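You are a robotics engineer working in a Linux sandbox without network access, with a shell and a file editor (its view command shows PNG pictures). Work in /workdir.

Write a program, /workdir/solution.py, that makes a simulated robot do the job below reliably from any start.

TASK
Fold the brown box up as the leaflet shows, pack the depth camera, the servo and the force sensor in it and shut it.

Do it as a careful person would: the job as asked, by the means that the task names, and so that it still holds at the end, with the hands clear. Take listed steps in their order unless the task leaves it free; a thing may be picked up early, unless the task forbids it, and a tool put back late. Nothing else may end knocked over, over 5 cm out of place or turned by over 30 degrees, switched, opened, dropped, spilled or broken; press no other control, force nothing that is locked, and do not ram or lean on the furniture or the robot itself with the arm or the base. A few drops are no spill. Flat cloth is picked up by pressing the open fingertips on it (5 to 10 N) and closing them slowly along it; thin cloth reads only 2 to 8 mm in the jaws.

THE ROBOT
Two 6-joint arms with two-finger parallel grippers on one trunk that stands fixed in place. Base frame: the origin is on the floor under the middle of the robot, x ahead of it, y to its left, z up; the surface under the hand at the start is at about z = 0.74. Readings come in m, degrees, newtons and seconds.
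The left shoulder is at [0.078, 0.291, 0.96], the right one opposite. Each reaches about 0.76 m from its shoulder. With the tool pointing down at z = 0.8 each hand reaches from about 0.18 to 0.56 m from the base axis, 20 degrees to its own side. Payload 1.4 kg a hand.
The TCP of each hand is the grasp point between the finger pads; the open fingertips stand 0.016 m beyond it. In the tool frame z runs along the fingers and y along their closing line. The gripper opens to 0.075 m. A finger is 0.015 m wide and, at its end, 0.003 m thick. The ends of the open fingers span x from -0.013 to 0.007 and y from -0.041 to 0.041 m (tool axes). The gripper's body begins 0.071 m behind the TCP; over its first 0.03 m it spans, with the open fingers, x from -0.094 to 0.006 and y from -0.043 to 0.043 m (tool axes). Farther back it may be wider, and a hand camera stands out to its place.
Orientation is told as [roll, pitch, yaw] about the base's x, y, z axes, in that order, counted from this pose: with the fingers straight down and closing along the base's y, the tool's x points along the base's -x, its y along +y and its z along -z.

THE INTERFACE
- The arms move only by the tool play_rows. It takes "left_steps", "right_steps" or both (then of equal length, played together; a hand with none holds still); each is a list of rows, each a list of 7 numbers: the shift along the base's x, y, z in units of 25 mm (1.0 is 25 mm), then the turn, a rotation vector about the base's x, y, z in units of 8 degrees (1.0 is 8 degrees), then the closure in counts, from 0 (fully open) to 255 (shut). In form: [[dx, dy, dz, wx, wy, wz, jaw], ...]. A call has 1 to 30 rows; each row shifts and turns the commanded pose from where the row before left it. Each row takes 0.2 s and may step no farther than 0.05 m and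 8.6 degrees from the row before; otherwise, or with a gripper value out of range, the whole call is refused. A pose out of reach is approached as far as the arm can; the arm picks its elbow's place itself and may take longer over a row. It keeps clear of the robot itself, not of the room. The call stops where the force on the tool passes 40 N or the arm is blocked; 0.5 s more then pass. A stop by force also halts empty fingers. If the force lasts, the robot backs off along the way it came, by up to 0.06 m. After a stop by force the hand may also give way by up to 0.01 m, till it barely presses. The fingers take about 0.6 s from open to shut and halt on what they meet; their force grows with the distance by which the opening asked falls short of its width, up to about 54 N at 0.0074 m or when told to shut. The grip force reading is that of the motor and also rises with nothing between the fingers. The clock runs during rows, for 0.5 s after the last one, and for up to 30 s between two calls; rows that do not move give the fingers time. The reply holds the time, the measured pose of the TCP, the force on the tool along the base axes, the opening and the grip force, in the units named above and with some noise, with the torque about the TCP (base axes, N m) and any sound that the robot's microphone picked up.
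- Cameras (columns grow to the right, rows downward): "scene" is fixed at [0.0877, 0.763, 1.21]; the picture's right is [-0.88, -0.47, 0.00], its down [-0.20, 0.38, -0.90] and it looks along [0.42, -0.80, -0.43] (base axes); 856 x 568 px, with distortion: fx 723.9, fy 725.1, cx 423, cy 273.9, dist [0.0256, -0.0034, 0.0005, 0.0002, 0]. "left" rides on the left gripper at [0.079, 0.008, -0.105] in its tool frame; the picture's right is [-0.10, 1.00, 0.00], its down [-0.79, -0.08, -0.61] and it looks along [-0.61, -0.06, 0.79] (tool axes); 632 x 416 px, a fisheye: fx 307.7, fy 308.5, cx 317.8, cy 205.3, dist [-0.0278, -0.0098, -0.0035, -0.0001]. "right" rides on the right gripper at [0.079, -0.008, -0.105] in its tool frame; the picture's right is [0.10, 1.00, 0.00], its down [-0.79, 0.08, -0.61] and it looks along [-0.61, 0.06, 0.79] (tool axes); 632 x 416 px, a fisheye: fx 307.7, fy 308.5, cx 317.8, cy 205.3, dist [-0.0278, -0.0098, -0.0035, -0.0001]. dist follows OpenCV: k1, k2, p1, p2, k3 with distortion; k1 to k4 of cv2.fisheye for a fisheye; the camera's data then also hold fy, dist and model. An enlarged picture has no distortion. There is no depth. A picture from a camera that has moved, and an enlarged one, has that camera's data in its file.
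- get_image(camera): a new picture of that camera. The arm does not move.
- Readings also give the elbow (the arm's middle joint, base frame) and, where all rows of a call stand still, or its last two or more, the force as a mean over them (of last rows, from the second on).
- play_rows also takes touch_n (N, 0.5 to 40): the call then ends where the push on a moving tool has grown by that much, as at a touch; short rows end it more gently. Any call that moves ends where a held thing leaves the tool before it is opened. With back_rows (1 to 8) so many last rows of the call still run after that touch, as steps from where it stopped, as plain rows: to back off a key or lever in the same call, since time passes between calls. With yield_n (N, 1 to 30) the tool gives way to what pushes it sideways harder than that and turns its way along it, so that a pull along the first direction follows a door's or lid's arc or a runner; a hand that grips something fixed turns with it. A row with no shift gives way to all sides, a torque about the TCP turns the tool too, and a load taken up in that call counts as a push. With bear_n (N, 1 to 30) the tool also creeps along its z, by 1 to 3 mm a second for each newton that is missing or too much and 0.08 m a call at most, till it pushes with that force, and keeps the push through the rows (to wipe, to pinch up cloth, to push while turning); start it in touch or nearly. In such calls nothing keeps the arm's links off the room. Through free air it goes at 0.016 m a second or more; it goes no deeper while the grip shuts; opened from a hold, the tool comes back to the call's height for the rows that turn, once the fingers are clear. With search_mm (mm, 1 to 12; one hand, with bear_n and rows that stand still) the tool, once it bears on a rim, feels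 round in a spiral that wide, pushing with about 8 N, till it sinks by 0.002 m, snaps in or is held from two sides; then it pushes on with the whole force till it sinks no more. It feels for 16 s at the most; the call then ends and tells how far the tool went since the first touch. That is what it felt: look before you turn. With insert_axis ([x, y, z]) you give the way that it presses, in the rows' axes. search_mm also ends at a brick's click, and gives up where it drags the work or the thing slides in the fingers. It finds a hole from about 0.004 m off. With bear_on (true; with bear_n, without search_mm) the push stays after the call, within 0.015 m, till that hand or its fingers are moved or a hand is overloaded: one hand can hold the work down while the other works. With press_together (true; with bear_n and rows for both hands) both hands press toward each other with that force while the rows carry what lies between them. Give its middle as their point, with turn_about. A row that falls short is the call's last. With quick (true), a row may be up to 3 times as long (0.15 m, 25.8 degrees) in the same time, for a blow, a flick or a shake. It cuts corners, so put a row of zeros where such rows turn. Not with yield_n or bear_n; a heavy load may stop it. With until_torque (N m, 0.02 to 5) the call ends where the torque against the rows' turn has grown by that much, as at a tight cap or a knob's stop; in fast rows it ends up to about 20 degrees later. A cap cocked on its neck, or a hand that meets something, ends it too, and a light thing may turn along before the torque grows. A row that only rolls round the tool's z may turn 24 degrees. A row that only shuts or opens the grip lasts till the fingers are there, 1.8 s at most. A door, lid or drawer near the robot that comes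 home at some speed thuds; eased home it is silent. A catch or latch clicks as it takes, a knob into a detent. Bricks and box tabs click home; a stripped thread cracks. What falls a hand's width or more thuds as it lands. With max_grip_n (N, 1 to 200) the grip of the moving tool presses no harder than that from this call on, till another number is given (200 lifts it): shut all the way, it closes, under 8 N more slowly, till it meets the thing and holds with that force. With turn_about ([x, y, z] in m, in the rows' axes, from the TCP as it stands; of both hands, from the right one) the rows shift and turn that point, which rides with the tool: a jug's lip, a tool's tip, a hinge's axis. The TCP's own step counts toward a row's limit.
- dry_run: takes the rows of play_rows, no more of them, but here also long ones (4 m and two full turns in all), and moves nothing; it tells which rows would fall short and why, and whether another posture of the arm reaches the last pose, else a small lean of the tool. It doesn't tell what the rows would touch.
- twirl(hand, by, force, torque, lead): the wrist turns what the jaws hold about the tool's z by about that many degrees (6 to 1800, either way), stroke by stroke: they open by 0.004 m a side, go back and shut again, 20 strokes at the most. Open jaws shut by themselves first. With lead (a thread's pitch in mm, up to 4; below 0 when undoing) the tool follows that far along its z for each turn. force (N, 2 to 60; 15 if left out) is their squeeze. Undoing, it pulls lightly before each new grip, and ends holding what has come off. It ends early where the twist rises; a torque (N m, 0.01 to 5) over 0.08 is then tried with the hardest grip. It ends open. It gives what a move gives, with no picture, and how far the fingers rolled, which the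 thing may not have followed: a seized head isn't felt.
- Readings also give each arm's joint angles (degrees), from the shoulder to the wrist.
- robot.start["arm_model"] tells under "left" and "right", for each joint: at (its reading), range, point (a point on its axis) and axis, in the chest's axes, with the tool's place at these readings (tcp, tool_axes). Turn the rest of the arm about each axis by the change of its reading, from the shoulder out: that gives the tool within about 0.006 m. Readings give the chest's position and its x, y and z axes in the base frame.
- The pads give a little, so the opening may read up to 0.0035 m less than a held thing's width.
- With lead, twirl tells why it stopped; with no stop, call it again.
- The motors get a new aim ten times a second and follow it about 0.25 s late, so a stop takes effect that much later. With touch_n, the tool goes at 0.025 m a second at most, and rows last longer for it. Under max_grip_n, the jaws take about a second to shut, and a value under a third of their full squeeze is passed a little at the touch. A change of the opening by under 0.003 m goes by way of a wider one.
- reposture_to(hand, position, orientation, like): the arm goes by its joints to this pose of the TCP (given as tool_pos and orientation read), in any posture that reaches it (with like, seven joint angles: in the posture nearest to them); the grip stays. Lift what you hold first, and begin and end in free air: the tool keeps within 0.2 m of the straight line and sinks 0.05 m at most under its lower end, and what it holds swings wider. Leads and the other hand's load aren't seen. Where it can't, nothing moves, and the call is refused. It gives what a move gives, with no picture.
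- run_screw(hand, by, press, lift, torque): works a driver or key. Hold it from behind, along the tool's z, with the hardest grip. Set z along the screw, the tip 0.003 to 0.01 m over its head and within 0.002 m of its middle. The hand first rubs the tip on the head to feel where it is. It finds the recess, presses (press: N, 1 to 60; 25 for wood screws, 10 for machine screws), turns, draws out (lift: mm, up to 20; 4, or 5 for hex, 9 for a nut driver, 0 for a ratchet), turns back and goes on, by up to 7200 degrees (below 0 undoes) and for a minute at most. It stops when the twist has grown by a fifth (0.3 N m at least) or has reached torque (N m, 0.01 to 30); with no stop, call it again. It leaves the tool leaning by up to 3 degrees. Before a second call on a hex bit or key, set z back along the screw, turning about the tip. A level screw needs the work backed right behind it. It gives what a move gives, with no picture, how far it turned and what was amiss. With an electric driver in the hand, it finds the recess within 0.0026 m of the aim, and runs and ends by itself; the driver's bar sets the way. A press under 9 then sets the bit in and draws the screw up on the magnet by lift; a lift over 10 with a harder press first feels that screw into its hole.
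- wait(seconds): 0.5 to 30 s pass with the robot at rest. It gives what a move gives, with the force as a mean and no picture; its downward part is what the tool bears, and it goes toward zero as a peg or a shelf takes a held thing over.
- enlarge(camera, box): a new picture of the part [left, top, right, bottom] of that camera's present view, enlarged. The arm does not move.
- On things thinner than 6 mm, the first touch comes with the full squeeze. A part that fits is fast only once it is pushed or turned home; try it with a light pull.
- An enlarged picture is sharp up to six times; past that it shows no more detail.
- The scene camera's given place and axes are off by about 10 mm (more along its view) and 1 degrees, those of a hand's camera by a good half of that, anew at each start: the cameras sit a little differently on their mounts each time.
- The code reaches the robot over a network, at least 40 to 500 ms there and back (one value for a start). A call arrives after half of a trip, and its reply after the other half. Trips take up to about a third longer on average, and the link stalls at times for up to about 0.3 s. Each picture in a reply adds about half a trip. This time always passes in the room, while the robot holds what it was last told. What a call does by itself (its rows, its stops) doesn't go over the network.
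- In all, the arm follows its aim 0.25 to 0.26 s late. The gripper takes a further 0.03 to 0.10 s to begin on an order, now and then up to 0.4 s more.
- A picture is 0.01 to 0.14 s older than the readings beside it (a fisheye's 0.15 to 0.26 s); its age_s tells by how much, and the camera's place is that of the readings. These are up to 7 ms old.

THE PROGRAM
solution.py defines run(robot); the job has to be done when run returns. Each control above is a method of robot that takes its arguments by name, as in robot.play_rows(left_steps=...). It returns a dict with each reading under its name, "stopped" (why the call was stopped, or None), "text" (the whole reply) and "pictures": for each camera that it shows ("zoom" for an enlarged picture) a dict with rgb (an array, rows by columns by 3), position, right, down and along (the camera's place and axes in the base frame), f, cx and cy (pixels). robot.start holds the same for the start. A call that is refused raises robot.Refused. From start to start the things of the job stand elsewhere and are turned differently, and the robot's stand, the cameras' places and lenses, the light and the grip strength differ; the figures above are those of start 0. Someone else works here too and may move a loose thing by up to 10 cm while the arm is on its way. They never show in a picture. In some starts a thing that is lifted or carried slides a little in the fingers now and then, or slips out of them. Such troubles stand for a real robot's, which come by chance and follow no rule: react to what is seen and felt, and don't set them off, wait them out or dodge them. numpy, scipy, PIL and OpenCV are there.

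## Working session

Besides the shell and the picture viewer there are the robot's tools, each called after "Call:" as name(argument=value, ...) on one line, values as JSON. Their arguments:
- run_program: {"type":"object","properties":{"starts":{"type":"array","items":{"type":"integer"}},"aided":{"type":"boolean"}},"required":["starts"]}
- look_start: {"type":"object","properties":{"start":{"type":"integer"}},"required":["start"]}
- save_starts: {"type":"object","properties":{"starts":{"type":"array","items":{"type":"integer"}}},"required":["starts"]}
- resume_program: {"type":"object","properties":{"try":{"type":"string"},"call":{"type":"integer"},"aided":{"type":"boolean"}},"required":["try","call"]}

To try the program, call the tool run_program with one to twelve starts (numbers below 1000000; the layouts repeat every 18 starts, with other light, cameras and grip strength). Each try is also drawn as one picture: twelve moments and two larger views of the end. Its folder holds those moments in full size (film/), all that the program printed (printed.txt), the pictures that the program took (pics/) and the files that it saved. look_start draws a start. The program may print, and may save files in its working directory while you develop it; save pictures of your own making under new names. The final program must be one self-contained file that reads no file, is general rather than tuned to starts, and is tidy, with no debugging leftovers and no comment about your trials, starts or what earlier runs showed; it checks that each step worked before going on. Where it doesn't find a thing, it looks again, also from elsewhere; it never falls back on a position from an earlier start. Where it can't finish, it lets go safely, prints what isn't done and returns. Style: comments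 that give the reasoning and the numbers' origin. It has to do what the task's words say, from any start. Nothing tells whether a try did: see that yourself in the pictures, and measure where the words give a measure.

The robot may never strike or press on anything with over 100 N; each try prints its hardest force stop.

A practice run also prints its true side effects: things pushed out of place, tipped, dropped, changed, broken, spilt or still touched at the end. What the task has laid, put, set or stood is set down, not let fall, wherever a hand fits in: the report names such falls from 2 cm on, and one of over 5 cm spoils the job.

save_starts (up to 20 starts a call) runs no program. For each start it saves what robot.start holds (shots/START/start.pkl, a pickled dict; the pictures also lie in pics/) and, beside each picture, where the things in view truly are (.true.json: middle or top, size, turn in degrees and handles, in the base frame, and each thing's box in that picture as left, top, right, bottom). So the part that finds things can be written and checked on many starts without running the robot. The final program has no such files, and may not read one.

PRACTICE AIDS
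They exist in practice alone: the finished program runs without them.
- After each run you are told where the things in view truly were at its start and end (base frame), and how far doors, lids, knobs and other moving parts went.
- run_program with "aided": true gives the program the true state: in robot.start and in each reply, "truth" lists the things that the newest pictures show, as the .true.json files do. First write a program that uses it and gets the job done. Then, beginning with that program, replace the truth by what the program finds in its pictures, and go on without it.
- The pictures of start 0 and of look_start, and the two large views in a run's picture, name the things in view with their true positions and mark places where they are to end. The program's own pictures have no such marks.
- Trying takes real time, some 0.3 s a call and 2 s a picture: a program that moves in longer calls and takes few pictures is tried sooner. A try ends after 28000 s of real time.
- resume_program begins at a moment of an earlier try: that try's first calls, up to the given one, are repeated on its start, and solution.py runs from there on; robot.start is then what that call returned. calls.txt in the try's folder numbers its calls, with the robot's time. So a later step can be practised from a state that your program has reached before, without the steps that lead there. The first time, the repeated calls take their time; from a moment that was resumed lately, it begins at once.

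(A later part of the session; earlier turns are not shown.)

```bash
cd /workdir; ls; wc -l src/*
```

```text
bt
cal11.pkl
cal2.pkl
cal6.pkl
cam.py
ct
dev.py
ed.py
fake.py
flatfit.py
keep072
kin.py
lay.py
lg
log.txt
lq
mk.py
mont.py
off.py
old
pics
prim.py
prim2.py
r2.py
r2a.py
r2c.py
r2d.py
r3.py
r3a.py
r3c.py
rall.py
rb.py
rthings.py
runs
rv.py
s1.py
sh1
shots
sm
solution.py
src
start0
t10.py
t11.py
t12.py
t13.py
t14.py
t15.py
t16.py
t17.py
t18.py
t19.py
t2.py
t20.py
t21.py
t22.py
t23.py
t24.py
t25.py
t26.py
t27.py
t4.py
t7.py
t8.py
t9.py
uses
v
x
   169 src/a_geom.py
   150 src/b_box.py
   308 src/c_track.py
   123 src/d_room.py
   212 src/e_arm.py
   136 src/f_plan.py
   275 src/g_work.py
   256 src/h_carry.py
   637 src/i_job.py
  2266 total
```

```bash
cd /workdir; cat src/h_carry.py
```

```text
# ---------------------------------------------------------------- moving the things and the blank
def laid(points, place):
    """2-D points of the flat blank, or of a thing, when it lies at place (x, y, yaw)."""
    return points[:, :2] @ rot(Z * place[2])[:2, :2].T + place[:2]


class Packer(Worker):
    GRIP = 30          # N: ample for things of 0.1 kg, and gentle on them

    def work_place(self, borne):
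        """Where the blank is best worked on: straight across the robot, where both arms reach all its
        creases, as far as the leaflet allows, and so that the table bears those of its points that
        are pressed on (mm toward the robot, and v)."""
        now = self.tracker.x[Tracker.PLACE]
        ideal = np.array([0.41, -0.07 * np.sign(np.cos(now[2])), np.rint(now[2] / np.pi) * np.pi])
        borne = np.array([(0, 170), *borne]) * [self.roles()[0].side, 1] * MM
        foot = self.leaflet[self.leaflet[:, 2] < TABLE + 0.01, :2]

        def cost(off):
            room = norm(laid(RIM_AT, ideal + off)[:, None] - foot).min(initial=1) / MM
            return (((off / [0.03, 0.06, 0.25]) ** 2).sum() + max(0, 30 - room) / 3
                    + max(0, 12 - self.on_table(laid(borne, ideal + off)).min()) / 3)

        return ideal + min(np.mgrid[-0.05:0.11:17j, -0.14:0.14:15j, -0.8:0.8:21j].reshape(3, -1).T, key=cost)

    def drag_way(self):
        """The blank's places on its way to the work place. It is drawn off the leaflet before it turns."""
        now, part = self.tracker.x[Tracker.PLACE], np.linspace(0, 1, 9)[:, None]
        return now + (self.place - now) * part ** [0.7 if self.place[0] < now[0] else 1.3, 1, 1.2]

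    def lies_within(self, slack):
        """Whether the box lies the wanted way up, with its ends within so many mm of where they are to be."""
        ends = np.array([(0, -0.1), (0, 0.2)])
        off = norm(laid(ends, self.place) - laid(ends, self.tracker.x[Tracker.PLACE])).max() / MM
        return off < slack and self.tracker.tipped == self.on_lid

    def drag(self):
        """Slides the box to its work place under the fingertips of both hands, which grip the card
        better than the card grips the table. The farther apart they stand, the better they turn it."""
        press, box, ways, places = 15, self.box, {}, self.drag_way()
        turns = np.degrees(places[:, 2] - places[4, 2])
        ahead = (-35, -15, 0) if self.angle('front') > 5 else (-100,) if self.bent('inner') > 3 else (-145, -95)

        def path(v):
            return np.array([[*laid(np.array([(0, v * MM)]), place)[0], box.origin[2] + CARD * MM] for place in places])

        for arm, spots in zip(self.roles(), (ahead, (225, 195, 160))):
            def plan(_, v, yaw, lean):
                return [tip_aim(at, turn(Z, by) @ leaning(arm, path(v)[4], yaw, lean), 0) for at, by in zip(path(v), turns)]

            options = [(4 * rank + 0.1 * abs(lean - 15) + 0.02 * abs(yaw), arm, (v, yaw, lean))
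                       for rank, v in enumerate(spots) if self.on_table(path(v)).min() > 12
                       for yaw in (0, 45, -45, 90, -90) for lean in (0, 15, 25, 35)]
            ways[arm] = self.choose(plan, options).aims(box)
        self.park(self.roles()[0])
        for arm in self.roles()[::-1]:
            self.travel(arm, ways[arm][0].moved(Z * 0.05))
        self.look(arm)
        if norm(self.box.origin - box.origin) > 0.015:
            return
        for arm, aims in ways.items():
            arm.pressing = True
            self.bear(arm, aims[0].pushing(-press * Z))
        # The hands are soft sideways: each is told a pull, which grows as long as it lags.
        pulls, starts = {arm: 0.45 * press for arm in ways}, {arm: arm.tip() for arm in ways}
        for k in np.minimum(range(1, len(places) + 2), len(places) - 1):
            ahead = {arm: unit(aims[k].at - aims[k - 1].at) for arm, aims in ways.items()}
            if not self.play({arm: self.way(arm, [arm.bearing(aims[k].pushing(pulls[arm] * ahead[arm] - press * Z))])
                              for arm, aims in ways.items()}, step=8):
                break
            for arm, aims in ways.items():
                lag = (aims[k].at - aims[0].at - arm.tip() + starts[arm]) @ ahead[arm] / MM + 4
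                pulls[arm] = np.clip(pulls[arm] + 0.15 * lag, 0, 0.85 * press)
                arm.keep_up(press)
        self.play({arm: [(arm.q, 0)] + self.way(arm, [Aim(*arm.pose(), 0).moved(Z * 0.06)]) for arm in ways}, step=15)
        for arm in ways:
            arm.pressing = False
            self.look(arm)

    def rock(self):
        """Takes the box by a side wall to its work place, and rocks it onto its lid or its base, as wanted."""
        arm = self.roles()[0]

        def plan(box, side, pitch):
            held = []
            for part, place in zip(np.linspace(0, 1, 9), self.drag_way()):
                state = box.state.copy()
                state[[0, 1, 5]], state[2] = place, state[2] + 4 * MM * (0 < part < 1)
                shape = Shape(state, box.tipped + (self.on_lid - box.tipped) * part)
                held.append(tip_aim(shape.point(('side', side), [116 * side, 5, CARD / 2]), shape.R[0] @ facing(X, -1, 0, pitch), 0))
            take, leave = held[0].slack(30), held[-1].slack(30)
            return [take.moved(-0.06 * take.R[:, 2]), take, *held[1:], leave.moved(-0.06 * leave.R[:, 2])]

        options = [(0.1 * abs(pitch - 30), arm, (side, pitch)) for side in (1, -1) for pitch in (10, 20, 30, 40)]
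        _, (_, take, *held, _) = self.alone(plan, options, list(PANELS))
        if not self.move(arm, take, step=10, touch_n=15):
            raise Trouble('the fingers met something on their way to the side wall')
        self.jaws(arm, 0, max_grip_n=40)
        if not CARD - 2 < arm.gap < CARD + 3:
            raise Trouble('the side wall is not between the fingers')
        self.move(arm, *held, step=5, swing=2.5)
        here = Aim(*arm.pose(), 30)
        self.leave(arm, here.slack(0), here, here.moved(-0.07 * here.R[:, 2]))
        self.tracker.x[Tracker.PLACE], self.tracker.tipped = self.place, self.on_lid
        self.look(arm, [('back', self.angle('back'), 3), ('lid', self.angle('lid'), 2)])

    def shift(self):
        return self.drag() if self.angle('back') < 8 else self.rock()

    def roles(self):
        """The arm on the side of the front wall, and the one on the side of the lid."""
        return self.arms if self.box.R[0][1, 1] < 0 else self.arms[::-1]

    def in_the_way(self, name, at):
        """Whether a thing at a point would be swept by the blank, or hinder the fingers round it."""
        room = np.array([norm(laid(EDGE_AT, place) - at[:2]).min() for place in self.drag_way()]) / MM - THINGS[name][0][0]
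        return room[-1] < 35 or room[1:].min() < min(15, room[0]) or inside(
            laid(np.array(mirrored([(90, -160), (90, 270)])) * MM, self.place), at[:2])

    def set_aside(self, name):
        """Puts a thing on the nearest free spot that is within easy reach."""
        at = self.things[name]
        others = np.vstack([self.leaflet[:, :2]] + [place[:2] for other, place in self.things.items() if other != name])
        foot, spots = self.arms[int(at[1] < 0)].chain.point[0][:2], []
        for spot in sorted(np.mgrid[0.28:0.55:0.02, -0.5:0.51:0.02].reshape(2, -1).T, key=lambda spot: norm(spot - at[:2])):
            if (len(spots) < 3 and norm(spot - foot) < 0.44 and self.on_table(spot) > 60
                    and norm(others - spot).min(initial=1) > 0.095
                    and not any(self.in_the_way(name, spot + off) for off in ring(15)[::12])):
                spots.append(spot)
        turns = np.radians([0, 40, -40, 80, -80])
        self.carry(name, [(abs(by), lambda box, spot=spot, by=by: np.r_[spot, box.origin[2], self.things[name][2] + by])
                          for spot in spots for by in turns])

    def pack(self, name):
        """The camera lies along the back wall, the other two side by side before it: that leaves
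        room for the fingers round each, and for the wings and the flap along the walls."""
        box = self.box
        if name == 'depth camera':
            u, v = 0, 33
        else:
            across = {other: box.local(np.r_[place[:2], TABLE])[0] for other, place in self.things.items()}
            mate = ({'servo', 'force sensor'} - {name}).pop()
            u, v = np.copysign(39, -across[mate] if self.packed(mate) else across[name] - across.get(mate, 0)), -13
        turns = np.radians(range(0, 360, 45 if name == 'force sensor' else 180))
        try:
            self.carry(name, [(0, lambda box, by=by: np.r_[box.point('base', [u, v, CARD]), box.state[5] + by]) for by in turns])
        except OutOfReach:
            self.set_aside(name)

    def packed(self, name):
        """Whether a thing was last seen inside the walls, clear of the wings' and the flap's way."""
        return name in self.things and (np.abs(self.box.local(thing_points(name, self.things[name]))[:, :2] - [0, 2]) < [80, 56]).all()

    def see_thing(self, view, name, near):
        """Notes where a view shows a thing, sought within 14 cm of a point."""
        place = Map(self.tracker, [view], near[:2], (0.14, 0.14), 2 * MM).find_thing(name)
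        if place is None:
            self.things.pop(name, None)
            raise Trouble(f'the {name} is not where it was expected')
        self.things[name] = place

    def carry(self, name, goals):
        """Picks a thing up and sets it down at one of goals: (cost, function of the box that gives x, y, z, yaw)."""
        (long, wide), rough = THINGS[name][0], self.things[name]

        def plan(box, yaw, pitch, goal):
            place, to = self.things[name], goal(box)
            own = rough[2] + (place[2] - rough[2] + np.pi / 2) % np.pi - np.pi / 2
            R = facing(rot(Z * own) @ turn(Z, yaw) @ Y, 1, 0, pitch)
            low = (6 + 6 * sind(abs(pitch))) * MM          # the fingertips stay above any card
            take = tip_aim(np.r_[place[:2], box.origin[2] + low], R, min(OPEN, 2 * wide + 26))
            leave = tip_aim(to[:3] + Z * low, rot(Z * (to[3] - own)) @ R, 2 * wide + 9)
            return [take.slack(OPEN).moved(-R[:, 2] * 0.07), take, leave.moved(Z * 0.055), leave]

        yaws = [(0, yaw) for yaw in range(0, 360, 30)] if long == wide else [
            (0.4 * abs(off), side + off) for side in (0, 180) for off in (0, 15, -15)]
        if name == 'servo':
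            yaws += [(cost + 12, yaw + 90) for cost, yaw in yaws]
        arm = self.arms[int(rough[1] < 0)]
        action = self.choose(plan, [(cost + extra + 0.15 * abs(pitch), arm, (yaw, pitch, goal)) for cost, yaw in yaws
                                    for pitch in (0, 15, 30, 40, 47, -15, -30) for extra, goal in goals], [name])
        self.park(self.other(arm))
        self.travel(arm, action.aims(self.box)[0])
        view = self.view(arm)
        self.see_thing(view, name, rough)
        if norm(self.things[name][:2] - rough[:2]) > 0.025:
            return
        hover, take, over, leave = action.aims(self.box)
        way = self.carry_way(arm, name, take, leave)
        self.settle(arm, hover, 1.5)
        if not self.move(arm, take, step=10, touch_n=15):
            self.move(arm, hover)
            raise Trouble(f'the fingers met something on their way to the {name}')
        self.jaws(arm, 0, max_grip_n=self.GRIP)
        held = 1.2 * wide < arm.gap < 62 and self.play({arm: way}, step=20) and arm.gap > 1.2 * wide
        if held:
            # The box may have been moved meanwhile; if it can't be seen past the thing, it is taken to be where it was.
            self.tracker.loosen()
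            self.tracker.follow(self.view(arm))
            over, leave = action.aims(self.box)[2:]
            self.settle(arm, leave.slack(0).moved(Z * (arm.pose()[0][2] - leave.p[2])), 1.5)
            self.move(arm, leave.slack(0).moved(-Z * 2 * MM), step=10, touch_n=12)
        elif arm.gap > 1.2 * wide:
            self.move(arm, Aim(*arm.pose(), 0).moved(Z * (take.p[2] - arm.pose()[0][2])), step=10, touch_n=12)
        here = Aim(*arm.pose(), min(OPEN, arm.gap + 11))
        self.jaws(arm, here.gap)
        self.play({arm: [(loose_joints(arm, here.moved(Z * up), arm.q), gap)
                         for up, gap in ((0.025, here.gap), (0.05, here.gap), (0.09, OPEN))]}, step=15)
        view = self.view(arm)
        self.tracker.loosen()
        self.tracker.follow(view)
        self.see_thing(view, name, here.p)

    def carry_way(self, arm, name, take, leave):
        """A way for a held thing that stays as low as it can and over the table, in case it
        slips: straight, or round either end of the raised lid."""
        box, points, balls = self.box, self.obstacles([name]), self.other_balls(arm)
        first = arm.joints(take, home_joints(arm, take))
        reach = np.array(THINGS[name][0]) * MM + 0.012
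        own = rot(Z * self.things[name][2])
        whole = np.degrees(rotvec(leave.R @ take.R.T)[2])
        # Beside the lid the hand is narrowest with its jaws closing across the box.
        narrow = np.degrees(box.state[5] - np.arctan2(take.R[1, 1], take.R[0, 1]))
        narrow = (narrow - whole / 2 + 90) % 180 - 90 + whole / 2
        start, end = box.local(take.at)[1], box.local(leave.at)[1]

        def by_way_of(u):
            corners = [np.r_[box.point('base', [u, v, 0])[:2], narrow] for v in (min(start, 200), end) if u]
            corners = [np.r_[take.at[:2], 0], *corners, np.r_[leave.at[:2], whole]]
            stops = [corners[0]] + [stop for a, b in zip(corners, corners[1:])
                                    for stop in np.linspace(a, b, int(norm((b - a) / [0.02, 0.02, 12])) + 2)[1:]]
            q, lifts, aims, cost = first, [], [], 0
            for x, y, by in stops:
                aims.append(tip_aim(np.array([x, y, take.at[2]]), turn(Z, by) @ take.R, leave.gap))
                under = (np.abs((points - aims[-1].at) @ turn(Z, by) @ own)[:, :2] < reach).all(1)
                lift = points[under, 2].max(initial=TABLE + 4 * MM) - TABLE + 0.018
                for lift in np.arange(lift, lift + 0.2, 0.02):
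                    q = loose_joints(arm, aims[-1].moved(Z * lift), q)
                    if min(self.clearances(arm, q, leave.gap, points, balls)) > 3:
                        break
                lifts.append(lift)
                cost += 0.02 + lift + 0.3 * (self.on_table(np.array([x, y])) < 15)
            way = [(first + arm.lead, 0)]
            for k, aim in enumerate(aims):
                way.append((loose_joints(arm, aim.moved(Z * max(lifts[max(0, k - 2):k + 3])), way[-1][0]), 0))
            return cost, way

        ways = []
        for u in (0, 150, -150):
            with suppress(OutOfReach):
                ways.append(by_way_of(u))
        if not ways:
            raise OutOfReach(f'the {name} cannot be carried there')
        return min(ways, key=lambda rated: rated[0])[1]
```

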